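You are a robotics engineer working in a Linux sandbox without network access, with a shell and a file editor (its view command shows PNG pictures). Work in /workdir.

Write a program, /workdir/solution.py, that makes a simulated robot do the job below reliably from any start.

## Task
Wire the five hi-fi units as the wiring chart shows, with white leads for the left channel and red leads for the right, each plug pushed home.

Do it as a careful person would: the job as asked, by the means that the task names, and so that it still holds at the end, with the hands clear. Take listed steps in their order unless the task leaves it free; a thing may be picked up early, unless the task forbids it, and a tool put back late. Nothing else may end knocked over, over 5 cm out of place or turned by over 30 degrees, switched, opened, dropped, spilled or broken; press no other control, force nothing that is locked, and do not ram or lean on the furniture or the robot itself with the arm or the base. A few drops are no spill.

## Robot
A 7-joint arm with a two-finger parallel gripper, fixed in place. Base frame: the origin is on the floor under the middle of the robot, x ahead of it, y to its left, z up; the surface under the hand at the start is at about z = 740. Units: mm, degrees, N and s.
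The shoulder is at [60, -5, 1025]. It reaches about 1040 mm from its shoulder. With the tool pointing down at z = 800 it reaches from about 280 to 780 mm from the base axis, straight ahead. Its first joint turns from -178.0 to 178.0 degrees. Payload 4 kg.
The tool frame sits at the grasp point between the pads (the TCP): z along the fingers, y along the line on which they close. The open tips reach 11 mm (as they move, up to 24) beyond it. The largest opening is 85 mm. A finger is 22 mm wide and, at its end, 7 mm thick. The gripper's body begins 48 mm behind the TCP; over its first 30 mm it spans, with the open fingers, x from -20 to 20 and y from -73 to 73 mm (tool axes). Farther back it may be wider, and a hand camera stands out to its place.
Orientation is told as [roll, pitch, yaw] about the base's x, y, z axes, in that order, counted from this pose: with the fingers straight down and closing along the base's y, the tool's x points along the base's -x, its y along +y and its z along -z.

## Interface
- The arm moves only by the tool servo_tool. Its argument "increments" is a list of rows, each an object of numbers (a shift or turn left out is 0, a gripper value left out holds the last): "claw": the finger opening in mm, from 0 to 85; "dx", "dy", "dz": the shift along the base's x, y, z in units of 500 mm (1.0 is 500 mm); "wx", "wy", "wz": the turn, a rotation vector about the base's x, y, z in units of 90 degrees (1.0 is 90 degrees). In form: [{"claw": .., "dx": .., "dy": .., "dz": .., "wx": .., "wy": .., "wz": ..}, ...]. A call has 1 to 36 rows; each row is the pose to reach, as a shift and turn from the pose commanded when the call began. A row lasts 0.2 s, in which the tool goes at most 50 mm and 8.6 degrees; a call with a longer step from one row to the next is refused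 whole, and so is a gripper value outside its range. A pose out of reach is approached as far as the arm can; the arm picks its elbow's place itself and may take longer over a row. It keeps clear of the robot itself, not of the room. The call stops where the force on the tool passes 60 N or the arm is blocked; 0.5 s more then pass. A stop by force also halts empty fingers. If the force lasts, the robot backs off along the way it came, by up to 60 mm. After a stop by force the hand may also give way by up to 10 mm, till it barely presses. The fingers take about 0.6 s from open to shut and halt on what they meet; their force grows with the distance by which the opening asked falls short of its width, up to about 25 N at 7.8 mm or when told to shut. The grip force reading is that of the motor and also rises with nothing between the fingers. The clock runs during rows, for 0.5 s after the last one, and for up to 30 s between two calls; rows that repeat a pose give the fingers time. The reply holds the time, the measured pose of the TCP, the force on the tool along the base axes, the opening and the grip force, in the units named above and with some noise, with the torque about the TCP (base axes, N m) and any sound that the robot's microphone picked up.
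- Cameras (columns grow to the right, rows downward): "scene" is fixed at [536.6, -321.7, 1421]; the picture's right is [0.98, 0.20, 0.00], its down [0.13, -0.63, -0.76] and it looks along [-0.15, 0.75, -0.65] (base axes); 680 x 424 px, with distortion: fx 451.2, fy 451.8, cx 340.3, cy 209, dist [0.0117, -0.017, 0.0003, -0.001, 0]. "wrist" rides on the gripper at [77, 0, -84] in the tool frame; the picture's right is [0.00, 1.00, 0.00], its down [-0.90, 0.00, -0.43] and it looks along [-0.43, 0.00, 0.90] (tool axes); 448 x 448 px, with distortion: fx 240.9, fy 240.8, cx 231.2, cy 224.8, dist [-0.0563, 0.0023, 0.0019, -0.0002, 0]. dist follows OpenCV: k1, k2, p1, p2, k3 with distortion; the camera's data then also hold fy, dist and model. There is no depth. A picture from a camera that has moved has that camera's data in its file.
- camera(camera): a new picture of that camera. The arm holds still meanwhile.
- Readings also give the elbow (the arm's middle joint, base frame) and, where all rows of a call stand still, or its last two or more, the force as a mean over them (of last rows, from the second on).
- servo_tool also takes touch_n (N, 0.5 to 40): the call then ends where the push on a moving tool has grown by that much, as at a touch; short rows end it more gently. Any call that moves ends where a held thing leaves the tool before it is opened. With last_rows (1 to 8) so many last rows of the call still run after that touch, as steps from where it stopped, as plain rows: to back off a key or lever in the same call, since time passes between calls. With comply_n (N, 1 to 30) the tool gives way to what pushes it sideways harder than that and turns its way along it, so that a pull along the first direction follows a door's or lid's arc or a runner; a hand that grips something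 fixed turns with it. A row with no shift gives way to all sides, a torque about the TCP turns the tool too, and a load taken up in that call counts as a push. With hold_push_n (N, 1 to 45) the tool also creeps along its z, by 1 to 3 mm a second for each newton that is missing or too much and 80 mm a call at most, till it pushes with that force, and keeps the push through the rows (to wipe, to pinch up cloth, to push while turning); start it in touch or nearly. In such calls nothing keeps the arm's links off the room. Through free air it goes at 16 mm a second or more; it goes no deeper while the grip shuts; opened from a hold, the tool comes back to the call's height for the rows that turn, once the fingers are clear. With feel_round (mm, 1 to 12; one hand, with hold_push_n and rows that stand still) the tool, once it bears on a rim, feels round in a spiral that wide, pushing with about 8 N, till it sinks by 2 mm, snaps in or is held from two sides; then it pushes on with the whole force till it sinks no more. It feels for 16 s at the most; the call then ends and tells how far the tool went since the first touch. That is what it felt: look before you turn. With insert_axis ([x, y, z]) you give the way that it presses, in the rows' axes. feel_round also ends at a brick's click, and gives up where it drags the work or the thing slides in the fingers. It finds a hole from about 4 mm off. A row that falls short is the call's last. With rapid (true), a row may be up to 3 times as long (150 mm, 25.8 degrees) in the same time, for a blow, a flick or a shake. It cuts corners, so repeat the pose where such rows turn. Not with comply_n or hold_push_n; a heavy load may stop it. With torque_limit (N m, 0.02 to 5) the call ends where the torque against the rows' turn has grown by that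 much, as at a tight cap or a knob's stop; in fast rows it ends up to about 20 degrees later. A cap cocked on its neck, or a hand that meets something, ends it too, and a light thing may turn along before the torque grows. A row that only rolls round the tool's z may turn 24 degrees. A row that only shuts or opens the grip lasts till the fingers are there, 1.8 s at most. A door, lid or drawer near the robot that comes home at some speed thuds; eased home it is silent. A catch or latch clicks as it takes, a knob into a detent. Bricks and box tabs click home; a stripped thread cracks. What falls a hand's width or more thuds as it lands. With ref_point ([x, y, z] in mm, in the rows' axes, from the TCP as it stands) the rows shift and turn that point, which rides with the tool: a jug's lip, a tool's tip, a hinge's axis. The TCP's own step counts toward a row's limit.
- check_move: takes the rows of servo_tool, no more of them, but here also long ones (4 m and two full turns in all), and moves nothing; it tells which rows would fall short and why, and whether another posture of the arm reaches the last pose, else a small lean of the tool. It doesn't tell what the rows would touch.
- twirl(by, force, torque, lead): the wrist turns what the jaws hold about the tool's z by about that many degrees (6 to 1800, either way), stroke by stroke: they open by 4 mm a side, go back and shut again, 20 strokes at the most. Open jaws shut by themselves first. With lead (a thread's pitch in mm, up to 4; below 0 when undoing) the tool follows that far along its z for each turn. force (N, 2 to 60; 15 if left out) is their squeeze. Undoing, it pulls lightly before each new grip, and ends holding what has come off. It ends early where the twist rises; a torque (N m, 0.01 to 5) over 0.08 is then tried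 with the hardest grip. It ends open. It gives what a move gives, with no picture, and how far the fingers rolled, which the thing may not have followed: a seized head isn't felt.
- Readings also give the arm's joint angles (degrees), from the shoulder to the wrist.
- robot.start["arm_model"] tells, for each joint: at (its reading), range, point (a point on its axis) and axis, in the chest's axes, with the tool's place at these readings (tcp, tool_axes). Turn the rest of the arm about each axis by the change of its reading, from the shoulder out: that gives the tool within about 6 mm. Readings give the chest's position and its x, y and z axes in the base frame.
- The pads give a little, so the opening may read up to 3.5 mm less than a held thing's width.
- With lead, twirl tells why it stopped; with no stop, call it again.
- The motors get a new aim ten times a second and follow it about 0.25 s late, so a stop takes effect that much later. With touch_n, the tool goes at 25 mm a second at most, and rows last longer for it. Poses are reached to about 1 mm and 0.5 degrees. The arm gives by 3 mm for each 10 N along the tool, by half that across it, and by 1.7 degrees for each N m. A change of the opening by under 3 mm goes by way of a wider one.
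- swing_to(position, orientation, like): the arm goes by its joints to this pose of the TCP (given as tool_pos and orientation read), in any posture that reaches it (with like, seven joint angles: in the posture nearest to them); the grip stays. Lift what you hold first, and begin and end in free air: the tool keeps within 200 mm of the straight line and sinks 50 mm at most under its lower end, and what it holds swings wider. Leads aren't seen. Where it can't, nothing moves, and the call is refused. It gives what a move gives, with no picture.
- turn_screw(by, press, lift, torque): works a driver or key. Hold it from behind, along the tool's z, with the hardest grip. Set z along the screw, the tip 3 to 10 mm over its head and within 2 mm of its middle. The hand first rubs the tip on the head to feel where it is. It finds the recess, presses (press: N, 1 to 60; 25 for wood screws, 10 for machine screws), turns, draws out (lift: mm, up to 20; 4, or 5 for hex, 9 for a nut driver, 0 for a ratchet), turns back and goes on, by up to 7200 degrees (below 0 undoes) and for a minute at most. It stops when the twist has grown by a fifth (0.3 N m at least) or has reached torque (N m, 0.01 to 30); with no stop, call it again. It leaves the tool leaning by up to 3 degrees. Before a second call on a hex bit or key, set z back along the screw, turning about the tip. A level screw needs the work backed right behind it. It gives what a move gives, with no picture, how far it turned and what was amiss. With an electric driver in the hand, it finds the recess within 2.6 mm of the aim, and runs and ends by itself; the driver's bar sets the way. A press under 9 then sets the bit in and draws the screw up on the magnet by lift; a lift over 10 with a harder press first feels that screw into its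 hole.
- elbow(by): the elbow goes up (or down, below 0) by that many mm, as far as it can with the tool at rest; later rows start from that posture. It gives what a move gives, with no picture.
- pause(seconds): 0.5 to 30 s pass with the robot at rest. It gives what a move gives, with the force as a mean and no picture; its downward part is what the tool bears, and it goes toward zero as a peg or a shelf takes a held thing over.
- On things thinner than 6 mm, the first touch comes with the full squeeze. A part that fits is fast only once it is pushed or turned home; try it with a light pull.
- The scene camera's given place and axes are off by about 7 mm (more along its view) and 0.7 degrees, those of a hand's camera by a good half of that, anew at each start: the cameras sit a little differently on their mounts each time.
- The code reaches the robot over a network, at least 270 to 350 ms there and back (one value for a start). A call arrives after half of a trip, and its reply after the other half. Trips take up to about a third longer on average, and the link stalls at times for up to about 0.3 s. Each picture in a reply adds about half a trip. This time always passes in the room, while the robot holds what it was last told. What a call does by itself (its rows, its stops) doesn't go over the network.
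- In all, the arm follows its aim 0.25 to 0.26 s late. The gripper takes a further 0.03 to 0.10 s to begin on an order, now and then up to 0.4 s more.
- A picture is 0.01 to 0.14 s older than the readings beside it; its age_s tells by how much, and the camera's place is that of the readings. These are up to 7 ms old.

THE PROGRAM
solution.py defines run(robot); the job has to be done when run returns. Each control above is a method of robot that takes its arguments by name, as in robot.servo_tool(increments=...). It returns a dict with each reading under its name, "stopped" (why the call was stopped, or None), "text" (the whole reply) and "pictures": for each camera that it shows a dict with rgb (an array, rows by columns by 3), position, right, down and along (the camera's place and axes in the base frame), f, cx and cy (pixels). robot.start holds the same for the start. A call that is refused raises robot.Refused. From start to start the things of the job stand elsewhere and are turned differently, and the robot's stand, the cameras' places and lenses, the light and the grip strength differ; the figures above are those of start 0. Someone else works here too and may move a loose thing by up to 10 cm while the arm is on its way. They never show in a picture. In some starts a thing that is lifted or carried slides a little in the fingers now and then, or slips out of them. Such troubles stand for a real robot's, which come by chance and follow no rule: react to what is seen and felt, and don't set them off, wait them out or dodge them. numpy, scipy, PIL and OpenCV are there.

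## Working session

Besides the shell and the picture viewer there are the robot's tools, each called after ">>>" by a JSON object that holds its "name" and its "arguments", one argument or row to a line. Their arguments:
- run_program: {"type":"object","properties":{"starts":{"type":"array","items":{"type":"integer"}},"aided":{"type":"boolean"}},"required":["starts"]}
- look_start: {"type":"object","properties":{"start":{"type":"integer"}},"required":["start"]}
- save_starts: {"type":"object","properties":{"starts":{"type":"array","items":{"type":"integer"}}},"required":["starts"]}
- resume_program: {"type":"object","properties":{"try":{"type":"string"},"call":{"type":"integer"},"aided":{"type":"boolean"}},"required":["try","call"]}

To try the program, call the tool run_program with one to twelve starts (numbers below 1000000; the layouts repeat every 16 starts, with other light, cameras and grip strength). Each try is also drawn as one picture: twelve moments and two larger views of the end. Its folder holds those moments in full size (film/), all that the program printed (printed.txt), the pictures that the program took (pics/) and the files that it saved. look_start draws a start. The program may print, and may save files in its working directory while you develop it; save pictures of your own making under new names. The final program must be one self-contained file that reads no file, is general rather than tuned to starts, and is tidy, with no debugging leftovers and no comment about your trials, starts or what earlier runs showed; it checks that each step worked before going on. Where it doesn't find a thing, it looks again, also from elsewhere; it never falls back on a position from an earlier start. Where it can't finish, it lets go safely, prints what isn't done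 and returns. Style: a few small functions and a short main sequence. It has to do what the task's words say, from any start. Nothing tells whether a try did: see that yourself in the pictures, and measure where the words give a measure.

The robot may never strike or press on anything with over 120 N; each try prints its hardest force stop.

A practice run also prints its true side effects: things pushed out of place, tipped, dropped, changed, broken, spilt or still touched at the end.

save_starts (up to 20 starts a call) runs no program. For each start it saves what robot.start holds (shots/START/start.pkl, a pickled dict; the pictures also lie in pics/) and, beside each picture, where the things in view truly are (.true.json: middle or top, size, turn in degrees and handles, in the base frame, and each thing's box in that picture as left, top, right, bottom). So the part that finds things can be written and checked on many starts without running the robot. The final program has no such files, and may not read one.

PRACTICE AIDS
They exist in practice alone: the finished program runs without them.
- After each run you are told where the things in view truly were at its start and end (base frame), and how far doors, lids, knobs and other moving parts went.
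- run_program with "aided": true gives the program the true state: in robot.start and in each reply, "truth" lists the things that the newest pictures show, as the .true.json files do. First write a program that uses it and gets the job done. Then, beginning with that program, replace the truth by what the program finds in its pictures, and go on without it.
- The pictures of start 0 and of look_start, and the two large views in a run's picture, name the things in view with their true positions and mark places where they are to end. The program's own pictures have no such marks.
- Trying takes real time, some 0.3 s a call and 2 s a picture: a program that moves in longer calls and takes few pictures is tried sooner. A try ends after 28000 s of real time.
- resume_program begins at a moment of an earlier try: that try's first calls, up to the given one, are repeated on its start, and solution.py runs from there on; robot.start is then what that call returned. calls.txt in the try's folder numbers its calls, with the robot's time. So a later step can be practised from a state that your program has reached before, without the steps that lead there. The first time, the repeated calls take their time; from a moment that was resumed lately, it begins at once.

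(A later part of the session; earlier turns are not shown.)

```bash
cd /workdir && cat src/e_hand.py dev/log.py src/f_main.py
```

```text
# ---------------------------------------------------------------- handling a plug

FINGER_REACH, FINGER_WIDTH, FINGER_THICKNESS = 23.9, 22.0, 7.0
HOME, AT_THE_DOOR = -17.0, -53.0
CARRYING_HEIGHT = TABLE + 75


def hand_at(point, yaw, lean, height):
    """The hand with its fingertips over this point and their lowest edge that high over the table."""
    axes = turn(yaw, lean)
    tips = [*point[:2], TABLE + height + FINGER_WIDTH / 2 * np.sin(np.radians(lean))]
    return Pose(tips + FINGER_REACH * axes[:, 2], axes)


def hand_for(held, centre):
    """The hand that holds its plug's barrel at this place, pointing at the units."""
    return compose(Pose(np.array(centre, float), np.eye(3)), inverse(held))


def in_hand(hand, plug):
    """A lying plug's pose in the hand, once the fingers have shut on it."""
    held = compose(inverse(hand), Pose(plug.centre, turn(heading(hand.axes[:, 0]))))
    return Pose(held.origin * [1, 0, 1], held.axes)


def eye_over(point, yaw, lean, back, height=205.0):
    axes = turn(yaw, lean)
    return Pose(point + turn(yaw) @ [-back, 0, height] - axes @ CAMERA_ON_HAND, axes)


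def look_closely(arm, plug, socket):
    """Looks down on a plug, in a posture that can pick it and reach the socket; gives the view and the lean."""
    yaw, plans = heading(plug.axis), []
    for lean, back in ((10, 20), (10, 60), (10, 100), (18, 100), (26, 120)):
        grip = hand_at(plug.centre, yaw, lean, 0)
        plans.append([eye_over(plug.centre, yaw, back / 5, back), shifted(grip, 15 * plug.axis),
                      hand_for(in_hand(grip, plug), socket + [HOME + 15, 0, 0])])
    choice = arm.travel_any(plans, claw=22)
    return marked(arm.look()), max(10, 8 * choice - 6)


def distance_from(plugs, places):
    """How far each place lies outside these plugs, seen from above."""
    alongs = np.arange(-21.0, 46.0, 3.0)
    radii = np.interp(alongs, [-21, -12, -9, 12, 18], [3.5, 5, BARREL_RADIUS, BARREL_RADIUS, 3])
    gaps = [(cdist(places[..., :2].reshape(-1, 2), (p.centre + np.outer(alongs, p.axis))[:, :2]) - radii).min(1)
            for p in plugs]
    return np.min(gaps + [np.full(places[..., 0].size, 99.0)], axis=0).reshape(places.shape[:-1])


def plan_landing(marks, plug, others, tried):
    """Where the fingertips come down astride the plug or its cable: along, aside and their opening;
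    also whether something lies on the pin. Off the barrel, they have to slide to it."""
    axes = turn(heading(plug.axis))
    places = grid(plug.centre + axes @ [-90, -40, 0], axes[:, 0], axes[:, 1], 181, 81)
    along = np.arange(-90, 91)[:, None]
    cable = cdist(places[..., :2].reshape(-1, 2), trace_cable([marks], plug, 80)[:, :2]).min(1).reshape(181, 81)
    own = np.minimum(distance_from([plug], places), cable - 3)
    solid = 1.0 * (distance_from(others, places) < 0.5)
    foreign = np.maximum(ramp(marks.sample(places)[..., :BLACK].max(-1), 0.3, 0.7) * (own > 1.5), solid)
    size = (int(FINGER_WIDTH) + 3, int(FINGER_THICKNESS) + 4)
    under = ndimage.uniform_filter(np.maximum(foreign, own < 0), size)
    passed = np.cumsum(ndimage.uniform_filter(solid, (size[0], 35))[:, 40:41], axis=0)
    slide = 0.002 * abs(along) + 0.1 * (abs(along + 2) > 5) + 0.1 * abs(passed - passed[90])
    slide = slide + sum(np.exp(-((along - earlier) / 15) ** 2) for earlier in tried)
    too_near = places[..., 0] > -22 - 35 * abs(plug.axis[1])
    best = (np.inf,)
    for opening in (23, 19, 15, 11):
        side = int(opening + FINGER_THICKNESS) // 2
        cost = (5 * (np.roll(under, side, 1) + np.roll(under, -side, 1)) + slide + 9 * too_near
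                + 5 * ndimage.uniform_filter(foreign, (size[0], opening)) + 9 * (own > opening / 2 - 5)
                + 0.004 * (23 - opening) + 0.005 * abs(np.arange(-40, 41)))[20:-30, 25:-25]
        i, j = np.unravel_index(np.argmin(cost), cost.shape)
        best = min(best, (cost[i, j], i - 70, j - 15, opening))
    print('   landing', np.round(best, 2), 'pin', foreign[100:140, 30:51].mean().round(3))  #DBG
    _dbg_land(marks, places, foreign, own, best)  #DBG
    return *best[1:], foreign[100:140, 30:51].mean() > 0.02


def land(arm, point, yaw, lean, opening, sight=UP):
    """Brings the fingertips down along a line of sight till they feel the table; gives the table's offset."""
    def at(height):
        return hand_at(point + sight * (height - BARREL_RADIUS) / sight[2], yaw, lean, height)

    if not (arm.move(hand_at(arm.pose.origin, yaw, lean, 100), at(100), claw=opening, rest=0)
            and arm.move(at(40), step=20, rest=3)):
        raise Trouble("the arm was stopped on its way")
    arm.settle(at(40), 0.8)
    if arm.move(at(8), step=5, rest=1, touch_n=5):
        arm.move(at(-4), step=1.5, touch_n=3)
    offset = arm.pose.origin[2] - at(0).origin[2]
    print('   touch', round(offset, 1), arm.force.round(1))  #DBG
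    if offset > 2.0:
        raise Trouble("the fingers came down on something")
    return offset


def shut(arm, least, most):
    arm.move(claw=0, rest=3)
    if not least < arm.gap < most:
        raise Trouble("the fingers did not shut on the right thing")


def pick(arm, plug, socket, taken, tried):
    """Takes a loose plug by its barrel and lifts it; gives its pose in the hand."""
    marks, lean = look_closely(arm, plug, socket)
    seen = find_plugs(marks, taken)
    found = [p for p in seen if p.colour == plug.colour and np.linalg.norm(p.centre - plug.centre) < 12]
    if not found:
        raise Trouble("the plug is not where it was")
    plug, yaw = found[0], heading(found[0].axis)
    others = [p for p in seen if p is not plug] + [Plug(None, home, np.eye(3)[0]) for home in taken]
    along, aside, opening, pinned = plan_landing(marks, plug, others, tried)
    tried.append(along)
    point = plug.centre + turn(yaw) @ [along, aside, 0]
    floor = land(arm, point, yaw, lean, opening, unit(marks.eye - point))
    grip = hand_at(plug.centre + plug.axis * np.clip(along, -7, 3), yaw, lean, floor + 1)
    if abs(along + 2) > 5:
        grip = hand_at(plug.centre - 2 * plug.axis, yaw, lean, floor + 1)
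        arm.move(hand_at(plug.centre + plug.axis * along, yaw, lean, floor + 1), claw=19, rest=3)
        arm.move(grip, step=5, touch_n=8)
    else:
        arm.move(grip)
    shut(arm, 11.5, 16)
    held = in_hand(arm.pose, plug._replace(centre=plug.centre + floor * UP))
    back = -45.0 * plug.axis * (pinned or plug.centre[0] > -100)
    arm.move(shifted(arm.pose, 2 * UP + back), step=15, rest=0)
    return held


def carry(arm, held, socket):
    """Takes the plug over the other leads to just before the socket."""
    here = arm.pose
    door = hand_for(held, socket + [AT_THE_DOOR, 0, 0])
    over = hand_for(held, [AT_THE_DOOR - 10, socket[1], CARRYING_HEIGHT])
    if not arm.move(shifted(here, UP * (over.origin[2] - here.origin[2])), over, door, step=25, rest=3):
        raise Trouble("the arm was stopped on its way")
    arm.settle(door)


def push_home(arm, held, socket):
    """Pushes the plug in till it stops; tells whether it went the whole way."""
    arm.move(hand_for(held, socket + [HOME - 14, 0, 0]), step=4, rest=0, touch_n=12)
    if not arm.reading["stopped"]:
        arm.move(hand_for(held, socket + [HOME + 14, 0, 0]), step=2, touch_n=18)
    depth = compose(arm.pose, held).origin - socket
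    print('   pushed', depth.round(1), arm.force.round(1))  #DBG
    return depth[0] > HOME - 4


def release(arm):
    arm.move(shifted(arm.pose, [-1.5, 0, 0]), claw=24, rest=3)
    arm.move(shifted(arm.pose, [-8, 0, 45]), step=20, rest=0)


def put_down(arm):
    """Lays down what the fingers hold, away from the units, and lifts the hand clear."""
    if 3 < arm.gap < 18 and arm.pose.origin[2] > TABLE + 35:
        arm.move(shifted(arm.pose, [min(-150 - arm.pose.origin[0], 0), 0, 0]), step=15)
        arm.move(Pose(np.array([*arm.pose.origin[:2], TABLE + 22]), arm.pose.axes), step=5, touch_n=3)
    arm.move(claw=max(arm.gap, 24), rest=3)
    arm.move(shifted(arm.pose, UP * max(TABLE + 130 - arm.pose.origin[2], 0)), step=20)


def tow(arm, views, plug):
    """Draws a plug into the open by its cable."""
    cable, side, options = trace_cable(views, plug), np.sign(plug.centre[1]), []
    for i in range(5, 45):
        yaw = (heading(cable[i + 2] - cable[i - 2]) + 90 - 30 * side) % 180 - 90 + 30 * side
        axes = turn(yaw)
        beside = cable[i] + spots(range(-12, 13, 3), (-16, -13, -10, -7, 7, 10, 13, 16)) @ axes.T
        crowd = sum(cable_marks(views, colour, beside).mean() for colour in COLOURS)
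        faint = 1 - cable_marks(views, plug.colour, cable[i - 3:i + 4]).mean()
        overhang = max(abs(cable[i, 1]) + abs(axes[1]) @ [20, 65, 0] - 390, 0) + max(cable[i, 0] + 80, 0)
        options.append((5 * crowd + faint + overhang / 20 + max(-230 - cable[i, 0], 0) / 50 + i / 200, i, yaw))
    _, i, yaw = min(options)
    goal = np.maximum(cable[i] - [130, 180 * side * (abs(plug.centre[1]) > 300), 0], [-290, -400, 0])
    print('   tow', min(options), cable[i].round(), goal.round())  #DBG
    arm.travel(hand_at(cable[i], yaw, 0, 130), [hand_at(cable[i], yaw, 0, 0), hand_at(goal, yaw, 0, 0)], claw=16)
    floor = land(arm, cable[i], yaw, 0, 16)
    arm.move(hand_at(cable[i], yaw, 0, floor + 0.5))
    shut(arm, 1, 7)
    arm.move(hand_at(cable[i], yaw, 0, 20), hand_at(goal, yaw, 0, 20), step=5, touch_n=6)
    arm.move(hand_at(arm.pose.origin, yaw, 0, 5))
    arm.move(claw=24, rest=3)
    arm.move(shifted(arm.pose, 100 * UP))


# ---- development only: logs calls
import pickle as _pk, time as _tm
_f=open('log.txt','w',buffering=1); say=print
def print(*a,**k): say(*a,**k,file=_f)
class _Log:
    def __init__(s,r): s._r=r; s.start=r.start; s.Refused=r.Refused; s.n=0; s.pics=[]
    def __getattr__(s,k):
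        f=getattr(s._r,k)
        def g(**a):
            t=_tm.time(); r=f(**a)
            s.n+=1
            if k=='camera': s.pics.append(s.n); print('  #%d pic'%s.n)
            elif k=='check_move':
                if 'every row' not in r['text']: print('  check:',r['text'].replace('\n',' | ')[:300])
            else:
                x=[l for l in r['text'].split('\n') if l.startswith(('stopped','heard')) or ':' not in l or l.split(':')[0] not in ('time_s','tool_pos','orientation','contact_force','torque','finger_gap','gripper_force','joint angles','elbow',"joints allow a turn about the tool's z of",'chest position','chest axes','mean force')]
                print('  #%d %s t=%.0f'%(s.n,k,r['time_s']),r['tool_pos'],r['orientation'],'F',r.get('mean force',r['contact_force']),'gap',r['finger_gap'],'q',[int(q) for q in r['joint angles']],' | '.join(x)[:200])
            return r
        return g
_D={'hand':[],'survey':[],'land':[]}; _N=[0]
def _dump(): _pk.dump(_D,open('d.pkl','wb'))
def _dbg_rack(arm,sockets):
    _D.update(frame=tuple(arm.frame),mount=arm.mount,sockets=sockets); print('RACK',arm.frame.origin.round(1),round(heading(arm.frame.axes[:,0]),2),arm.mount.round(2),list(sockets.values())[0].round(1)); _dump()
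def _dbg_hand(arm,plug,held,end):
    arm.look(); _D['hand'].append(dict(n=arm.robot.n,att=_N[0],colour=plug.colour,held=tuple(held),pose=tuple(arm.pose),end=end,gap=arm.gap)); _dump()
def _dbg_survey(views,leads,plug,k):
    _N[0]=k
    G=grid([60,460,744.],[-1.25,0,0],[0,-1.25,0],320,700)
    near=np.argmin([np.linalg.norm(G-v.eye,axis=-1) for v in views[:3]],0)
    im=np.choose(near[...,None],[cv2.remap(v.picture['rgb'],v.project(G).astype(np.float32),None,cv2.INTER_CUBIC) for v in views[:3]]).copy()
    px=lambda p:(int((460-p[1])/1.25),int((60-p[0])/1.25))
    for i,l in enumerate(leads):
        for p in l.loose:
            cv2.putText(im,str(i),px(p.centre+[0,-8,0]),0,.4,(0,255,0) if p is plug else (255,255,0),1); cv2.circle(im,px(p.centre),1,(0,0,255),-1); cv2.circle(im,px(p.centre+47*p.axis),1,(0,255,255),-1)
    cv2.imwrite('s%02d.jpg'%k,im[:,:,::-1])
def _dbg_land(marks,places,foreign,own,best):
    im=cv2.remap(marks.picture['rgb'],marks.project(places).astype(np.float32),None,cv2.INTER_CUBIC)
    im=cv2.resize(im,None,fx=2,fy=2,interpolation=cv2.INTER_CUBIC); _,a,b,o=best
    for s in (-1,1):
        c=b+40.5+s*(o/2+3.5); cv2.rectangle(im,(int(2*(c-3.5)),int(2*(a+90.5-11))),(int(2*(c+3.5)),int(2*(a+90.5+11))),(0,255,0),1)
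    cv2.imwrite('l%02d.png'%_N[0],im[::-1,::-1,::-1])
# ---------------------------------------------------------------- the job

class Lead:
    """A lead: its plugs that still lie loose and the sockets that they are meant for."""

    def __init__(self, loose, ends):
        self.colour, self.loose, self.ends, self.wired, self.tried = loose[0].colour, loose, ends, [], []


def survey(arm, taken, x=-160.0, ys=(-260.0, 0.0, 260.0)):
    """Looks over the table; gives the views and the loose plugs in them."""
    views = []
    for y in sorted(ys, reverse=bool(arm.pose.origin[1] > 0)):
        arm.travel(Pose(np.array([x, y, TABLE + 200]), turn()), claw=85)
        views.append(marked(arm.look()))
    return views, distinct([plug for marks in views for plug in find_plugs(marks, taken)])


def find_leads(views, plugs, sockets):
    """Pairs the plugs and gives each lead the line of the chart that lies nearest to it."""
    leads = []
    for colour in COLOURS:
        own = [plug for plug in plugs if plug.colour == colour][:2 * len(CHART)]
        if len(own) < 2 * len(CHART):
            raise Trouble(f"not all {colour} plugs are in sight")
        pairs = sorted(pair_plugs(views, own), key=lambda pair: sum(plug.centre[1] for plug in pair))
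        links = sorted(([(*end, colour) for end in link] for link in CHART),
                       key=lambda ends: sum(sockets[end][1] for end in ends))
        leads += map(Lead, pairs, links)
    return leads


def follow(leads, plugs):
    """Gives each lead's loose plugs their new places; tells whether all of them were seen."""
    complete = True
    for colour in COLOURS:
        known = [(lead, i) for lead in leads if lead.colour == colour for i in range(len(lead.loose))]
        seen = [plug for plug in plugs if plug.colour == colour]
        complete &= len(seen) >= len(known)
        if known and seen:
            moved = cdist([lead.loose[i].centre for lead, i in known], [plug.centre for plug in seen])
            for k, n in zip(*linear_sum_assignment(np.log(moved + 5) - 3 * np.array([plug.score for plug in seen]))):
                lead, i = known[k]
                if moved[k, n] > 8: print('   moved', colour, lead.loose[i].centre[:2].round(), seen[n].centre[:2].round(), round(seen[n].score, 2))  #DBG
                lead.loose[i] = seen[n]
    return complete


def is_awkward(plug):
    """Whether the hand cannot get at a plug: it lies beside the units, off the mat's left end or turned away."""
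    return plug.centre[0] > -34 or plug.centre[1] > 342 or plug.axis[0] < 0.3


def next_move(leads, sockets):
    """The lead, plug and socket whose cable will come to lie on the fewest loose plugs."""
    loose = [plug for lead in leads for plug in lead.loose]

    def cost(move):
        lead, plug, end = move
        ys = [plug.centre[1], sockets[end][1], *(sockets[name][1] for name in lead.wired)]
        buried = sum(ramp(min(p.centre[1] - min(ys), max(ys) - p.centre[1]), -35, -10) for p in loose if p is not plug)
        return buried + np.ptp(ys) / 300 + 0.7 * len(lead.tried) - 9 * is_awkward(plug)

    return min(((lead, plug, end) for lead in leads for plug in lead.loose for end in lead.ends), key=cost)


def wire(arm, lead, plug, end, sockets, taken):
    held = pick(arm, plug, sockets[end], taken, lead.tried)
    carry(arm, held, sockets[end])
    _dbg_hand(arm, plug, held, end)  #DBG
    if not 11.5 < arm.gap < 16:
        raise Trouble("the plug has slipped out")
    if not push_home(arm, held, sockets[end]):
        raise Trouble("the plug did not go in")
    _dbg_hand(arm, plug, held, end)  #DBG
    release(arm)
    _dbg_hand(arm, plug, held, end)  #DBG
    lead.loose = [p for p in lead.loose if p is not plug]
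    lead.ends.remove(end)
    lead.wired.append(end)
    lead.tried = []


def run(robot):
    robot = _Log(robot)  #DBG
    arm = Arm(robot)
    arm.frame = rough_rack(list(robot.start["pictures"].values()))
    arm.travel(Pose(np.array([-150, 0, 1000.]), turn()))
    sockets = measure_sockets(arm)
    sockets = {name: point - 0.7 * UP for name, point in sockets.items()}
    _dbg_rack(arm, sockets)  #DBG
    views, plugs = survey(arm, [])
    leads = find_leads(views, plugs, sockets)
    for attempt in range(30):
        if not any(lead.ends for lead in leads):
            break
        lead, plug, end = next_move(leads, sockets)
        print('MOVE', attempt, plug.colour, plug.centre[:2].round(), round(heading(plug.axis)), round(plug.score, 2), end, round(sockets[end][1]))  #DBG
        _dbg_survey(views, leads, plug, attempt)  #DBG
        try:
            if is_awkward(plug) or len(lead.tried) > 2:
                lead.tried = []
                tow(arm, views, plug)
            else:
                wire(arm, lead, plug, end, sockets, [sockets[n] + [HOME, 0, 0] for l in leads for n in l.wired])
        except Trouble as trouble:
            say(attempt, 'trouble:', trouble); print('TROUBLE', trouble)  #DBG
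            put_down(arm)
        views, plugs = survey(arm, [sockets[n] + [HOME, 0, 0] for l in leads for n in l.wired])
        if not follow(leads, plugs):
            print('INCOMPLETE')  #DBG
    _dbg_survey(views, leads, plug, 99)  #DBG
    say('left', [end for lead in leads for end in lead.ends], 'attempts', attempt)  #DBG
```

```bash
cd /workdir && ls runs runs/010_start2 | head -100; ls dev; cat dev/mont.py dev/hand.py; nproc
```

```text
runs:
002_start5
003_start5
004_start5
005_start5
007_start0
007_start9
008_start10
008_start14
008_start22
008_start3
008_start8
008_start9
009_start1
009_start11
009_start12
009_start13
009_start15
009_start2
009_start3
009_start4
009_start6
009_start7
009_start9
010_start2
010_start7
011_start2

runs/010_start2:
calls.txt
d.pkl
film
film.png
l00.png
l01.png
l03.png
l04.png
l05.png
l06.png
l07.png
l08.png
l09.png
l10.png
log.txt
pics
printed.txt
s00.jpg
s01.jpg
s02.jpg
s03.jpg
s04.jpg
s05.jpg
s06.jpg
s07.jpg
s08.jpg
s09.jpg
s10.jpg
s11.jpg
s12.jpg
s13.jpg
s14.jpg
s15.jpg
s16.jpg
s17.jpg
s18.jpg
s19.jpg
s20.jpg
s21.jpg
s22.jpg
s23.jpg
s24.jpg
s25.jpg
s26.jpg
s27.jpg
s28.jpg
s29.jpg
s99.jpg
solution.py
cal1.py
hand.py
hd.py
head.py
ik.py
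lib.py
log.py
mont.py
mos.py
mos2.py
run_collect.py
run_x.py
t_col.py
t_crop.py
t_edges.py
t_fp.py
t_marks.py
t_plug.py
t_rings.py
t_rough.py
t_slid.py
t_trace.py
import sys,cv2,numpy as np
# mont.py out cols scale files...
out,cols,sc=sys.argv[1],int(sys.argv[2]),float(sys.argv[3])
ims=[]
for f in sys.argv[4:]:
    im=cv2.imread(f); im=cv2.resize(im,None,fx=sc,fy=sc,interpolation=cv2.INTER_CUBIC if sc>1 else cv2.INTER_AREA)
    cv2.putText(im,f.split('/')[-1][:-4],(4,14),0,.45,(0,255,255),1); ims.append(im)
H=max(i.shape[0] for i in ims);W=max(i.shape[1] for i in ims)
rows=-(-len(ims)//cols); M=np.zeros((H*rows,W*cols,3),np.uint8)
for k,i in enumerate(ims): M[k//cols*H:k//cols*H+i.shape[0],k%cols*W:k%cols*W+i.shape[1]]=i
cv2.imwrite('/workdir/pics/'+out,M)
import sys,pickle,cv2,numpy as np
# hand.py run att...   (crops of in-hand pictures)
run=sys.argv[1]; D=pickle.load(open(f'/workdir/runs/{run}/d.pkl','rb')); atts=list(map(int,sys.argv[2:]))
ims=[]
import re,glob
N=[int(x) for x in re.findall(r'#(\d+) pic',open(f'/workdir/runs/{run}/log.txt').read())]; F=dict(zip(N,sorted(glob.glob(f'/workdir/runs/{run}/pics/*wrist.png'))[1:]))
for h in D['hand']:
    if h['att'] in atts or not atts:
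        im=cv2.imread(F[h['n']])
        if im is None: print('no pic',h['n']); continue
        im=cv2.resize(im[200:370,195:270],None,fx=2,fy=2,interpolation=cv2.INTER_CUBIC); im=(255*(im/255.)**.7).astype(np.uint8)
        cv2.putText(im,'%d #%d g%.1f'%(h['att'],h['n'],h['gap']),(2,12),0,.4,(0,255,255),1); ims.append(im)
ims=ims[:36]; C=min(9,len(ims)); ims+=[0*ims[0]]*(-len(ims)%C)
cv2.imwrite('/workdir/pics/m.png',np.vstack([np.hstack(ims[i:i+C]) for i in range(0,len(ims),C)]))
2
```

View /workdir/start0/pics/000_scene.png

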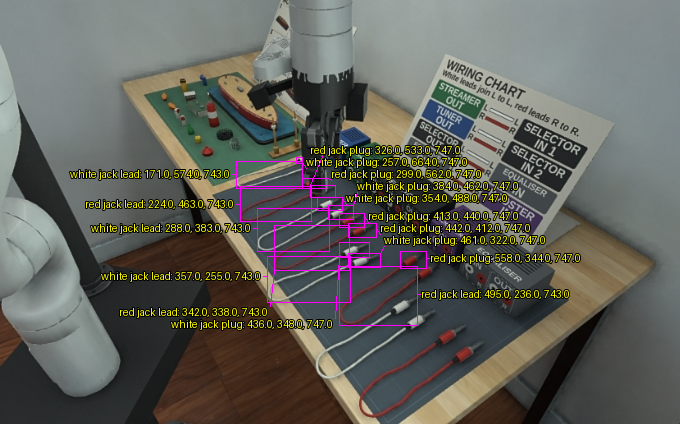

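```bash
cd /workdir && head -150 runs/010_start7/log.txt | cut -c1-220
```

```text
  #1 servo_tool t=10 [375.1, -205.1, 1000.6] [0.0, -0.1, 0.0] F [-0.19, -0.71, 0.31] gap 85.3 q [-85, 42, -92, 100, 43, 84, 166] 
  check: would fall short: row 1 (row 1: joint 7 at its end (1 is at the shoulder); short by 27.0 mm and 3.0 degrees; another posture of the arm reaches the last pose)
  #2 servo_tool t=12 [374.6, -204.4, 1000.1] [0.0, -7.7, 0.1] F [0.15, -0.27, -0.14] gap 85.3 q [-92, 45, -100, 106, 47, 78, 163] 
  #3 swing_to t=27 [414.4, -413.8, 940.1] [0.0, -7.9, 0.1] F [0.1, 0.7, -0.7] gap 85.3 q [-27, 38, 45, 82, -36, 69, -101] 
  #4 servo_tool t=29 [481.1, -415.6, 859.2] [-0.1, -32.1, -0.1] F [0.58, -0.11, -0.16] gap 85.3 q [-40, 42, 28, 97, -68, 50, -70] 
  #5 pic
  #6 servo_tool t=33 [482.5, -202.3, 854.1] [-0.1, -32.1, -0.1] F [0.21, 0.35, 0.21] gap 85.3 q [-23, 27, 19, 127, -92, 28, -55] 
  #7 pic
  #8 servo_tool t=36 [482.6, 7.5, 858.2] [0.1, -32.1, -0.1] F [0.11, 0.61, 0.53] gap 85.3 q [21, 22, 25, 139, -143, 15, -38] 
  #9 pic
  #10 servo_tool t=43 [544.4, -54.5, 866.8] [0.2, -4.9, -21.5] F [0.22, -0.41, 0.03] gap 85.3 q [-24, 35, -29, 97, -155, -47, -37] 
  #11 pic
  #12 servo_tool t=46 [502.2, -125.0, 856.1] [0.2, -32.1, 21.9] F [0.04, -0.36, 0.16] gap 85.3 q [-70, 41, -54, 122, -137, -11, 11] 
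  #13 pic
  #14 servo_tool t=50 [549.3, -201.5, 867.5] [-0.3, 0.2, 0.0] F [0.08, -0.33, 0.36] gap 85.3 q [-45, 46, -41, 83, -146, -63, -3] 
  #15 pic
  #16 servo_tool t=54 [501.8, -275.2, 856.9] [-0.1, -32.2, -21.5] F [-0.13, -0.34, -0.12] gap 85.3 q [-46, 30, -13, 121, -133, 2, -31] 
  #17 pic
  #18 servo_tool t=58 [542.1, -351.1, 865.4] [0.2, -4.7, 21.9] F [-0.05, -0.13, 0.44] gap 85.3 q [-61, 57, -54, 69, -137, -70, 32] 
  #19 pic
RACK [ 540.4 -201.     0. ] 0.0 [-0.29 -3.91  2.81  0.06  0.28 -0.05] [  0.  288.4 774.7]
  #20 servo_tool t=64 [379.2, -459.4, 941.0] [-0.1, -0.2, 0.2] F [-0.24, -0.28, 0.26] gap 85.3 q [-79, 48, -52, 69, -142, -78, 30] 
  #21 pic
  #22 servo_tool t=67 [380.5, -204.6, 938.1] [0.0, 0.2, -0.3] F [0.09, 0.39, 0.22] gap 85.3 q [-74, 29, -60, 106, -151, -61, 2] 
  #23 pic
  #24 servo_tool t=71 [384.0, 62.2, 944.3] [0.1, 0.0, 0.1] F [-0.09, 0.01, 0.03] gap 85.3 q [-37, 20, -61, 114, -158, -57, -34] 
  #25 pic
MOVE 0 white [-86. -24.] 5 0.86 ('selector', 'OUT', 'white') -14
  #26 servo_tool t=82 [513.9, -219.2, 870.9] [0.0, -4.1, 4.7] F [0.39, -0.43, -0.04] gap 22.5 q [-57, 45, -51, 92, -140, -57, 0] 
  #27 pic
   landing [-0.  0.  0. 23.] pin 0.0
  #28 servo_tool t=85 [436.1, -226.4, 864.2] [-0.1, -10.2, 6.3] F [1.0, -0.3, 0.8] gap 22.5 q [-72, 39, -56, 110, -139, -42, 3] 
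  #29 servo_tool t=87 [447.2, -225.4, 805.4] [0.2, -9.8, 5.9] F [0.05, 0.17, -0.2] gap 22.5 q [-66, 44, -47, 111, -132, -35, -3] 
  #30 servo_tool t=88 [445.3, -224.3, 805.7] [-0.2, -10.2, 5.9] F [0.29, 0.07, 0.07] gap 22.5 q [-66, 44, -47, 112, -132, -34, -3] 
  #31 servo_tool t=91 [449.1, -222.6, 774.5] [0.2, -9.8, 6.4] F [-0.5, -0.5, 0.5] gap 22.5 q [-63, 47, -43, 112, -128, -31, -6] 
  #32 servo_tool t=93 [451.2, -225.5, 765.5] [0.2, -9.8, 5.9] F [0.0, 0.1, 0.0] gap 22.5 q [-62, 48, -41, 112, -127, -30, -7] stopped in row 8: the force on the tool changed by as much as was asked; the commanded pose no
   touch 0.1 [0.  0.1 0. ]
  #33 servo_tool t=94 [449.3, -223.6, 766.3] [-0.1, -10.2, 5.9] F [-0.04, -0.26, 0.66] gap 22.5 q [-61, 47, -41, 113, -126, -28, -8] 
  #34 servo_tool t=97 [449.3, -223.6, 766.2] [-0.1, -10.2, 5.9] F [-0.19, 0.07, -0.02] gap 14.0 q [-62, 47, -41, 113, -126, -28, -8] 
  #35 servo_tool t=98 [403.3, -227.2, 768.6] [-0.1, -10.3, 5.9] F [0.7, 0.1, -0.2] gap 14.0 q [-66, 44, -40, 120, -124, -24, -7] 
  #36 servo_tool t=101 [484.8, -214.5, 793.3] [-0.3, -9.9, 0.1] F [0.18, -0.26, -0.74] gap 14.0 q [-57, 45, -42, 108, -131, -34, -12] 
  #37 servo_tool t=103 [482.9, -215.7, 794.3] [-0.2, -10.4, 0.1] F [0.28, -0.09, -0.27] gap 14.0 q [-58, 45, -43, 108, -131, -33, -12] 
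  #38 servo_tool t=104 [483.4, -214.8, 793.2] [-0.2, -10.4, 0.1] F [0.18, 0.1, -0.3] gap 14.0 q [-58, 45, -42, 108, -131, -33, -13] 
  #39 servo_tool t=106 [482.8, -216.0, 793.3] [0.1, -9.9, -0.4] F [-0.28, -0.44, -0.39] gap 14.0 q [-58, 46, -43, 108, -132, -34, -12] 
  #40 pic
  #41 servo_tool t=108 [504.1, -215.3, 793.6] [0.1, -9.9, 0.5] F [-3.4, 3.1, -0.5] gap 14.0 q [-56, 47, -43, 104, -132, -36, -11] 
  #42 servo_tool t=112 [519.4, -214.8, 793.3] [-0.2, -9.3, 0.0] F [-2.5, 1.4, -2.3] gap 14.0 q [-54, 48, -43, 101, -133, -39, -12] heard: snap | stopped in row 15: the force on the tool changed by as much as was asked; t
   pushed [-17.2   0.5  -0.6] [-2.5  1.4 -2.3]
  #43 pic
  #44 servo_tool t=114 [518.8, -216.1, 795.4] [-0.3, -10.4, 0.0] F [0.03, 0.18, -0.06] gap 24.2 q [-55, 48, -43, 102, -132, -37, -12] 
  #45 servo_tool t=116 [510.1, -216.0, 840.1] [-0.3, -10.4, 0.0] F [-0.3, -0.4, -0.5] gap 24.2 q [-58, 43, -48, 102, -137, -42, -8] 
  #46 pic
  #47 servo_tool t=119 [381.8, -462.8, 941.3] [-0.1, -0.3, -0.3] F [-0.01, -0.09, 0.39] gap 84.8 q [-79, 48, -52, 68, -143, -78, 30] 
  #48 pic
  #49 servo_tool t=123 [379.1, -202.7, 939.8] [-0.1, 0.1, 0.0] F [0.12, 0.52, 0.17] gap 84.8 q [-74, 27, -59, 106, -152, -61, 4] 
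  #50 pic
  #51 servo_tool t=127 [381.9, 61.2, 939.0] [-0.1, 0.1, 0.0] F [-0.1, 0.87, -0.05] gap 84.8 q [-37, 20, -61, 115, -157, -56, -35] 
  #52 pic
   moved white [-82. -64.] [-72. -83.] 0.85
MOVE 1 red [-165. -294.] 16 0.91 ('equaliser', 'OUT', 'red') -287
  #53 servo_tool t=134 [432.3, -479.7, 872.8] [0.1, -4.0, 15.9] F [-0.03, -0.65, -0.07] gap 22.3 q [-76, 58, -53, 64, -138, -73, 44] 
  #54 pic
   landing [-0.  0.  0. 23.] pin 0.0
  #55 servo_tool t=136 [360.9, -499.3, 865.0] [0.1, -10.1, 17.2] F [0.4, -0.1, 0.6] gap 22.3 q [-90, 58, -58, 72, -139, -67, 52] 
  #56 servo_tool t=138 [369.2, -495.5, 804.2] [0.2, -10.0, 17.1] F [-0.02, -0.11, -0.52] gap 22.3 q [-88, 62, -55, 75, -136, -61, 50] 
  #57 servo_tool t=140 [367.5, -498.6, 805.9] [-0.4, -9.8, 16.9] F [0.21, -0.28, -0.04] gap 22.3 q [-88, 62, -55, 75, -136, -61, 49] 
  #58 servo_tool t=142 [371.9, -496.7, 773.7] [0.0, -10.2, 16.9] F [-0.1, -0.3, -0.3] gap 22.3 q [-88, 65, -53, 76, -134, -58, 49] 
  #59 servo_tool t=145 [371.7, -497.4, 765.7] [0.0, -10.2, 16.9] F [-0.6, 0.1, 0.1] gap 22.3 q [-87, 65, -53, 76, -134, -57, 49] stopped in row 9: the force on the tool changed by as much as was asked; the commanded pose
   touch 0.3 [-0.6  0.1  0.1]
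  #60 servo_tool t=146 [371.1, -496.6, 765.8] [0.4, -9.9, 17.3] F [-0.02, -0.14, 0.15] gap 22.3 q [-87, 65, -53, 75, -134, -58, 49] 
  #61 servo_tool t=148 [371.1, -496.7, 765.9] [0.4, -9.9, 17.3] F [0.13, -0.08, -0.02] gap 14.1 q [-87, 65, -53, 75, -134, -58, 49] 
  #62 servo_tool t=149 [370.6, -497.4, 768.4] [0.3, -9.9, 17.3] F [-0.4, 0.5, -0.4] gap 14.1 q [-87, 65, -53, 75, -134, -58, 49] 
  #63 servo_tool t=153 [481.6, -491.3, 792.9] [0.1, -9.5, 0.0] F [0.13, -0.08, -0.57] gap 14.1 q [-73, 65, -49, 64, -137, -60, 28] 
  #64 servo_tool t=154 [484.2, -487.0, 793.7] [0.3, -10.2, -0.1] F [0.05, -0.1, -0.41] gap 14.1 q [-73, 64, -49, 65, -137, -59, 27] 
  #65 servo_tool t=156 [483.0, -488.1, 792.9] [0.6, -9.8, -0.1] F [0.04, -0.18, -0.16] gap 14.1 q [-73, 65, -49, 64, -137, -60, 28] 
  #66 servo_tool t=157 [483.0, -487.9, 793.6] [0.6, -9.8, -0.1] F [-0.35, -0.06, -0.24] gap 14.1 q [-73, 65, -49, 64, -137, -60, 28] 
  #67 pic
  #68 servo_tool t=160 [505.9, -488.0, 792.8] [0.3, -9.8, 0.2] F [-4.2, -0.5, 0.6] gap 14.1 q [-70, 66, -49, 61, -137, -62, 28] 
  #69 servo_tool t=164 [519.0, -488.1, 792.7] [0.6, -9.4, 0.1] F [-1.9, -0.9, -1.3] gap 14.1 q [-68, 67, -49, 57, -137, -64, 28] heard: snap | stopped in row 14: the force on the tool changed by as much as was asked; the
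   pushed [-17.4   0.4  -0.7] [-1.9 -0.9 -1.3]
  #70 pic
  #71 servo_tool t=166 [518.0, -487.5, 793.1] [0.5, -10.3, 0.1] F [-0.08, 0.06, 0.06] gap 24.6 q [-69, 67, -49, 58, -137, -62, 28] 
  #72 servo_tool t=167 [510.9, -488.3, 839.9] [0.5, -10.3, 0.2] F [-0.5, -0.2, -0.2] gap 24.6 q [-70, 63, -51, 57, -139, -67, 29] 
  #73 pic
  #74 servo_tool t=170 [380.1, -462.3, 937.9] [-0.4, 0.2, -0.2] F [-0.17, -0.09, 0.33] gap 85.1 q [-79, 49, -52, 69, -141, -78, 29] 
  #75 pic
  #76 servo_tool t=174 [379.2, -198.7, 938.8] [0.3, 0.1, 0.1] F [0.02, 0.29, -0.08] gap 85.1 q [-74, 28, -60, 107, -152, -61, 3] 
  #77 pic
  #78 servo_tool t=178 [382.4, 59.2, 942.7] [0.1, 0.0, 0.1] F [0.02, 0.38, -0.11] gap 85.1 q [-38, 20, -61, 114, -158, -57, -33] 
  #79 pic
   moved red [-177. -256.] [-170. -245.] 0.9
MOVE 2 white [-122.   98.] -3 0.84 ('selector', 'IN 1', 'white') 105
  #80 servo_tool t=184 [481.9, -106.6, 875.1] [-0.3, -4.1, -3.2] F [0.03, -0.15, -0.31] gap 21.4 q [-47, 36, -49, 106, -143, -49, -22] 
  #81 pic
   landing [-0.  0.  0. 23.] pin 0.0
  #82 servo_tool t=187 [401.7, -102.9, 864.1] [0.1, -10.0, -5.0] F [0.7, 0.6, 0.6] gap 23.0 q [-60, 27, -55, 126, -138, -33, -29] 
  #83 servo_tool t=189 [411.3, -103.4, 803.4] [0.1, -10.0, -4.9] F [0.11, 0.33, -0.49] gap 23.0 q [-47, 33, -39, 129, -123, -22, -42] 
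  #84 servo_tool t=190 [411.9, -102.1, 806.1] [0.1, -10.0, -5.0] F [-0.16, 0.0, 0.03] gap 23.0 q [-47, 33, -39, 129, -124, -23, -42] 
  #85 servo_tool t=192 [411.0, -103.1, 806.1] [0.1, -10.0, -5.0] F [-0.13, -0.12, 0.01] gap 23.0 q [-47, 33, -39, 129, -124, -23, -41] 
  #86 servo_tool t=194 [415.7, -102.8, 771.7] [0.1, -9.9, -4.9] F [-0.2, 0.3, -0.3] gap 23.0 q [-39, 36, -28, 129, -114, -15, -51] 
  #87 servo_tool t=196 [415.7, -102.5, 765.4] [-0.5, -10.1, -4.9] F [-0.2, 0.2, -0.2] gap 23.0 q [-35, 36, -24, 130, -110, -13, -55] stopped in row 6: the force on the tool changed by as much as was asked; the commanded 
   touch -0.0 [-0.2  0.2 -0.2]
  #88 servo_tool t=198 [414.6, -104.1, 766.5] [0.2, -9.9, -5.1] F [0.05, -0.51, 0.25] gap 23.0 q [-38, 37, -26, 130, -112, -14, -53] 
  #89 servo_tool t=200 [414.7, -104.1, 766.5] [0.2, -9.9, -5.1] F [-0.02, 0.12, 0.2] gap 13.9 q [-38, 37, -26, 130, -112, -14, -53] 
  #90 servo_tool t=201 [414.6, -104.4, 768.5] [0.1, -9.9, -5.1] F [-0.5, 0.9, 0.2] gap 13.9 q [-38, 37, -27, 130, -113, -15, -52] 
  #91 servo_tool t=204 [484.2, -95.5, 793.8] [0.2, -9.9, -0.3] F [0.31, 0.22, -0.39] gap 13.9 q [-43, 41, -41, 116, -126, -30, -35] 
  #92 servo_tool t=205 [483.1, -95.1, 794.7] [0.2, -9.9, 0.2] F [-0.33, 0.0, 0.02] gap 13.9 q [-43, 41, -41, 116, -126, -30, -35] 
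  #93 servo_tool t=207 [483.7, -96.5, 794.4] [0.2, -9.9, 0.2] F [0.06, -0.26, -0.56] gap 13.9 q [-43, 41, -41, 116, -126, -30, -35] 
  #94 servo_tool t=208 [483.0, -94.6, 794.4] [0.2, -9.9, -0.3] F [-0.02, 0.08, -0.14] gap 13.9 q [-43, 41, -41, 117, -126, -29, -36] 
  #95 pic
  #96 servo_tool t=211 [504.2, -95.0, 793.9] [0.2, -9.6, 0.2] F [-3.8, 0.1, -0.6] gap 13.9 q [-42, 43, -42, 112, -127, -32, -33] 
  #97 servo_tool t=215 [520.1, -95.0, 793.7] [0.5, -9.5, -0.2] F [-1.4, 0.4, -2.8] gap 13.9 q [-41, 45, -42, 109, -128, -34, -32] heard: snap | stopped in row 15: the force on the tool changed by as much as was asked; th
   pushed [-16.5   0.7  -0.6] [-1.4  0.4 -2.8]
  #98 pic
  #99 servo_tool t=217 [519.3, -96.0, 794.7] [0.4, -10.4, -0.1] F [-0.16, 0.27, -0.06] gap 23.6 q [-41, 44, -42, 110, -127, -33, -33] 
  #100 servo_tool t=218 [510.8, -95.8, 839.0] [0.3, -10.5, -0.1] F [0.4, -0.2, -0.2] gap 23.6 q [-46, 40, -48, 110, -133, -38, -28] 
  #101 pic
  #102 servo_tool t=222 [378.0, 58.1, 942.3] [-0.1, 0.1, -0.1] F [-0.66, 0.24, 0.26] gap 85.2 q [-40, 21, -64, 115, -157, -57, -35] 
  #103 pic
  #104 servo_tool t=225 [381.8, -198.4, 940.5] [0.1, 0.1, 0.1] F [0.12, -0.4, 0.19] gap 85.2 q [-75, 30, -63, 106, -149, -62, 0] 
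  #105 pic
  #106 servo_tool t=229 [381.9, -461.5, 940.2] [0.1, 0.1, 0.1] F [-0.25, -0.43, 0.28] gap 85.2 q [-79, 49, -54, 68, -140, -80, 29] 
  #107 pic
   moved white [-119.  136.] [-82. 167.] 0.79
MOVE 3 red [-124.   62.] -5 0.67 ('selector', 'IN 1', 'red') 75
  #108 servo_tool t=236 [479.8, -144.5, 868.4] [-0.3, -4.0, -5.2] F [0.16, 0.66, 0.15] gap 22.6 q [-53, 39, -52, 105, -140, -51, -21] 
  #109 pic
   landing [ 0.2 16.   0.  23. ] pin 0.0
  #110 servo_tool t=239 [411.7, -136.9, 866.4] [0.1, -10.1, -5.7] F [0.3, 0.7, -0.1] gap 22.6 q [-64, 30, -55, 122, -138, -35, -23] 
  #111 servo_tool t=241 [418.5, -141.4, 805.8] [0.1, -10.2, -6.2] F [0.08, -0.19, 0.0] gap 22.6 q [-54, 36, -42, 125, -125, -25, -35] 
  #112 servo_tool t=243 [421.8, -140.3, 804.8] [-0.1, -9.5, -6.1] F [0.31, -0.16, 0.0] gap 22.6 q [-53, 36, -42, 124, -125, -26, -35] 
  #113 servo_tool t=245 [426.4, -141.1, 775.2] [0.1, -10.2, -6.2] F [-0.1, 1.0, 0.3] gap 22.6 q [-48, 39, -34, 125, -118, -20, -42] 
  #114 servo_tool t=248 [428.5, -141.0, 765.6] [0.1, -10.2, -5.7] F [-0.4, 1.1, 0.9] gap 22.6 q [-46, 40, -31, 125, -116, -18, -44] stopped in row 9: the force on the tool changed by as much as was asked; the commanded p
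   touch 0.2 [-0.4  1.1  0.9]
  #115 servo_tool t=249 [427.8, -140.7, 766.7] [-0.4, -10.0, -6.1] F [-0.04, -0.34, 0.2] gap 19.7 q [-45, 39, -31, 125, -116, -19, -44] 
  #116 servo_tool t=251 [410.4, -138.5, 767.0] [0.3, -9.8, -5.7] F [-0.02, 0.23, 0.04] gap 19.7 q [-46, 38, -30, 128, -114, -16, -45] 
  #117 servo_tool t=253 [410.3, -138.5, 767.0] [0.3, -9.8, -5.7] F [-0.21, 0.07, 0.22] gap 14.0 q [-46, 38, -30, 128, -114, -17, -45] 
  #118 servo_tool t=254 [410.5, -139.6, 768.2] [0.3, -9.8, -5.8] F [-0.1, 0.6, -0.5] gap 14.0 q [-47, 38, -31, 128, -115, -17, -44] 
  #119 servo_tool t=258 [480.7, -126.9, 796.3] [0.1, -10.1, 0.1] F [-0.01, 0.05, -0.73] gap 14.0 q [-48, 42, -43, 115, -126, -31, -30] 
  #120 servo_tool t=259 [482.3, -123.9, 795.2] [0.4, -9.7, 0.0] F [0.02, -0.08, -0.1] gap 14.0 q [-48, 43, -43, 115, -126, -32, -30] 
  #121 servo_tool t=260 [482.3, -125.5, 793.9] [0.4, -9.7, 0.0] F [-0.35, -0.07, -0.01] gap 14.0 q [-48, 43, -43, 115, -126, -31, -30] 
  #122 servo_tool t=262 [481.8, -125.0, 793.9] [0.4, -9.7, 0.0] F [0.08, 0.17, -0.02] gap 14.0 q [-48, 43, -43, 115, -126, -31, -30] 
  #123 pic
  #124 servo_tool t=264 [502.2, -125.1, 793.1] [0.4, -9.5, 0.0] F [-2.6, 2.5, -2.5] gap 14.0 q [-47, 44, -43, 111, -127, -34, -29] 
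  #125 servo_tool t=268 [518.5, -125.2, 793.2] [0.4, -9.4, 0.2] F [-1.8, 2.9, -0.9] gap 14.0 q [-46, 46, -44, 108, -128, -36, -27] heard: snap | stopped in row 15: the force on the tool changed by as much as was asked; t
   pushed [-16.5   0.5  -1.4] [-1.8  2.9 -0.9]
  #126 pic
  #127 servo_tool t=270 [517.8, -127.3, 794.6] [-0.1, -10.2, -0.2] F [-0.22, 0.12, -0.25] gap 23.5 q [-45, 45, -43, 109, -127, -34, -29] 
  #128 servo_tool t=272 [507.4, -126.6, 839.9] [-0.2, -10.2, -0.2] F [0.5, -0.1, -0.5] gap 23.5 q [-50, 40, -49, 109, -133, -40, -24] 
  #129 pic
```

```bash
cd /workdir && python3 dev/mont.py m.png 2 1.0 runs/010_start7/s00.jpg runs/010_start7/s02.jpg runs/010_start7/s04.jpg runs/010_start7/s07.jpg runs/010_start7/s10.jpg runs/010_start7/s14.jpg && grep -E "^MOVE|TROUBLE|moved" runs/010_start7/log.txt | cut -c1-120
```

```text
MOVE 0 white [-86. -24.] 5 0.86 ('selector', 'OUT', 'white') -14
   moved white [-82. -64.] [-72. -83.] 0.85
MOVE 1 red [-165. -294.] 16 0.91 ('equaliser', 'OUT', 'red') -287
   moved red [-177. -256.] [-170. -245.] 0.9
MOVE 2 white [-122.   98.] -3 0.84 ('selector', 'IN 1', 'white') 105
   moved white [-119.  136.] [-82. 167.] 0.79
MOVE 3 red [-124.   62.] -5 0.67 ('selector', 'IN 1', 'red') 75
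   moved white [-82. 167.] [-55. 171.] 0.7
   moved red [-131.   23.] [-117.    4.] 0.6
MOVE 4 white [-96. 278.] -21 0.89 ('tuner', 'OUT', 'white') 288
   moved white [-81. 315.] [-48. 328.] 0.85
MOVE 5 red [-79. 225.] 0 0.78 ('tuner', 'OUT', 'red') 258
   moved red [-76. 184.] [-85. 187.] 0.77
MOVE 6 white [ -80. -217.] -9 0.84 ('equaliser', 'OUT', 'white') -257
MOVE 7 red [ -69. -108.] -3 0.78 ('selector', 'OUT', 'red') -44
   moved red [ -69. -148.] [ -80. -144.] 0.79
MOVE 8 white [-54. 171.] 12 0.78 ('streamer', 'OUT', 'white') 197
   moved red [-117.    3.] [-100.  -29.] 0.75
   moved red [-85. 187.] [-68. 204.] 0.76
MOVE 9 red [-100.  -29.] -45 0.75 ('streamer', 'OUT', 'red') 167
TROUBLE the plug did not go in
   moved red [-100.  -29.] [-137.  172.] 0.86
MOVE 10 red [-137.  172.] 34 0.86 ('streamer', 'OUT', 'red') 167
MOVE 11 red [-68. 202.] -6 0.77 ('selector', 'IN 2', 'red') 15
   moved white [-44. 330.] [-35. 333.] 0.78
MOVE 12 white [-35. 333.] 6 0.78 ('selector', 'IN 2', 'white') 45
MOVE 13 red [-172. -245.] 72 0.89 ('booster', 'IN', 'red') -136
   moved white [ -76. -177.] [ -50. -175.] 0.81
MOVE 14 white [ -50. -175.] 21 0.81 ('booster', 'IN', 'white') -106
MOVE 15 white [-67. -81.] -42 0.83 ('equaliser', 'IN', 'white') -197
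   moved red [ -75. -145.] [-95.  59.] 0.46
MOVE 16 red [-95.  59.] -76 0.46 ('equaliser', 'IN', 'red') -227
TROUBLE the fingers came down on something
MOVE 17 red [-95.  59.] -76 0.48 ('equaliser', 'IN', 'red') -227
TROUBLE the fingers came down on something
MOVE 18 red [-95.  59.] -77 0.45 ('equaliser', 'IN', 'red') -227
TROUBLE the fingers came down on something
MOVE 19 red [-95.  59.] -75 0.45 ('equaliser', 'IN', 'red') -227
TROUBLE a pose is out of reach
```

View /workdir/pics/m.png

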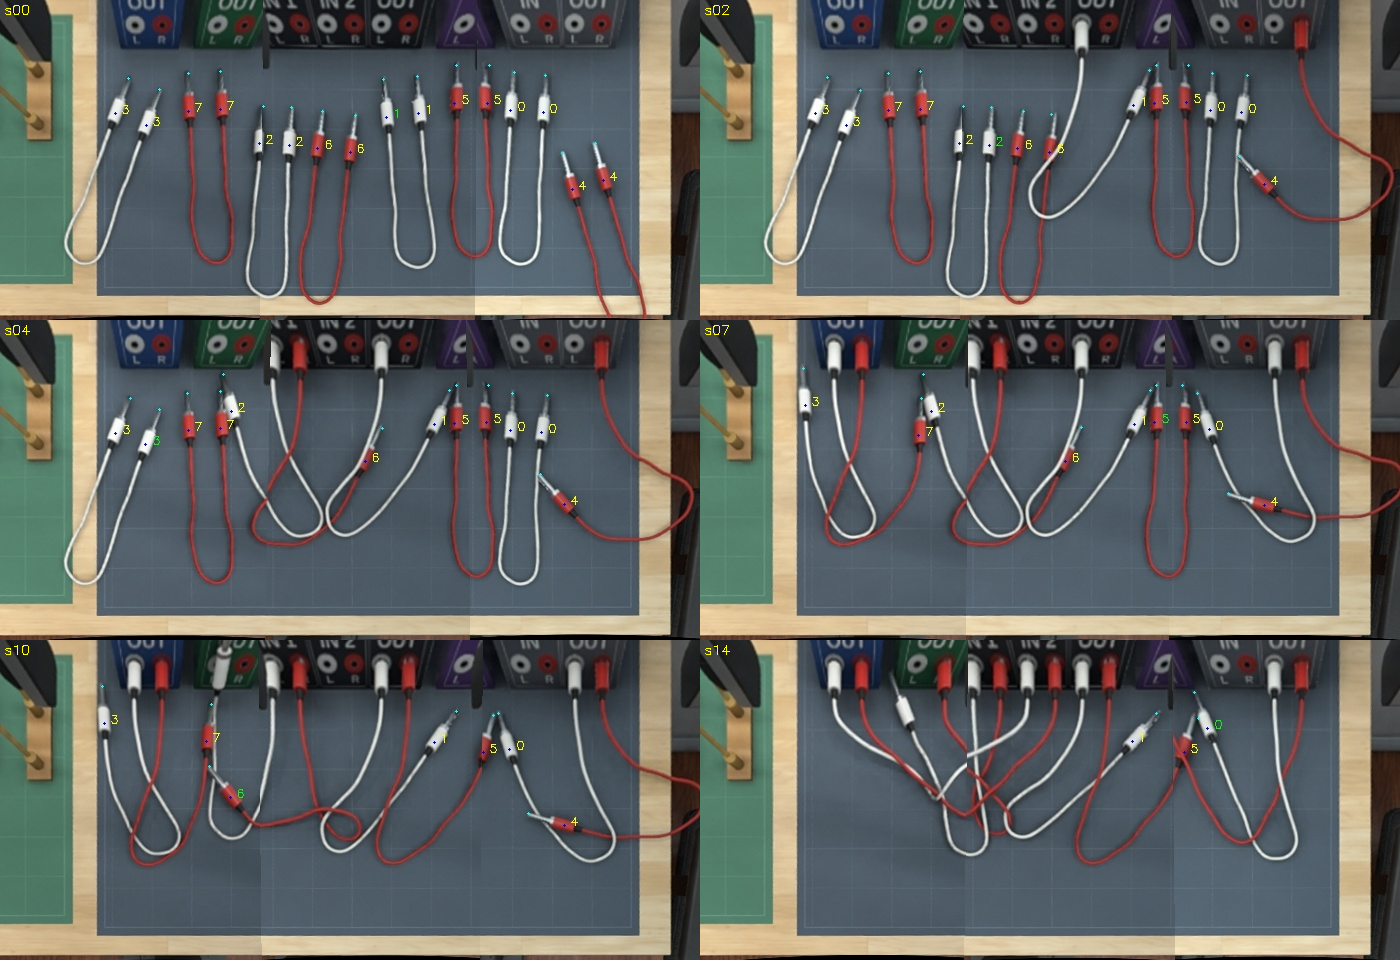

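```bash
cd /workdir && sed -n 26,46p runs/010_start7/calls.txt | cut -c1-400; grep -m3 "commanded pose" runs/010_start7/log.txt | cut -c150-; ls runs/003_start5 runs/005_start5; grep -h -m2 "commanded pose" runs/00[345]_start5/*.txt | cut -c1-600
```

```text
26 53.9 s camera
27 54.4 s check_move
28 57.5 s servo_tool
29 57.8 s camera
30 61.0 s check_move
31 63.6 s servo_tool
32 64.0 s camera
33 64.6 s check_move
34 67.4 s servo_tool
35 67.7 s camera
36 68.2 s check_move
37 71.1 s servo_tool
38 71.6 s camera
39 78.9 s check_move
40 81.9 s servo_tool
41 82.3 s camera
42 84.7 s servo_tool
43 86.8 s servo_tool
44 88.2 s servo_tool
45 90.7 s servo_tool
46 93.2 s servo_tool
orce on the tool changed by as much as was asked; the commanded pose now lies on the row's line, as far along as the tool got
ped in row 15: the force on the tool changed by as much as was asked; the commanded pose now lies on the row's line, as far along as the tool got
e force on the tool changed by as much as was asked; the commanded pose now lies on the row's line, as far along as the tool got
runs/003_start5:
calib.pkl
calls.txt
film
film.png
pics
printed.txt
solution.py

runs/005_start5:
calls.txt
film
film.png
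pics
printed.txt
solution.py
go [ 437.9 -218.   758.7] -> time_s: 8.9 | tool_pos: [437.8, -217.4, 765.4] | orientation: [0.1, -9.9, -0.1] | contact_force: [-0.4, 0.4, 0.9] | torque: [-0.02, 0.02, 0.0] | finger_gap: 26.2 | gripper_force: 0.1 | stopped in row 10: the force on the tool changed by as much as was asked; the commanded pose now lies on the row's line, as far along as the tool got
go [ 590.  -214.6  791.9] -> time_s: 101.6 | tool_pos: [571.1, -214.7, 793.1] | orientation: [-0.2, -9.6, -0.2] | contact_force: [-0.6, 0.5, -1.8] | torque: [0.0, 0.08, 0.0] | finger_gap: 14.2 | gripper_force: 26.2 | stopped in row 16: the force on the tool changed by as much as was asked; the commanded pose now lies on the row's line, as far along as the tool got
stopped in row 16: the force on the tool changed by as much as was asked; the commanded pose now lies on the row's line, as far along as the tool got
```

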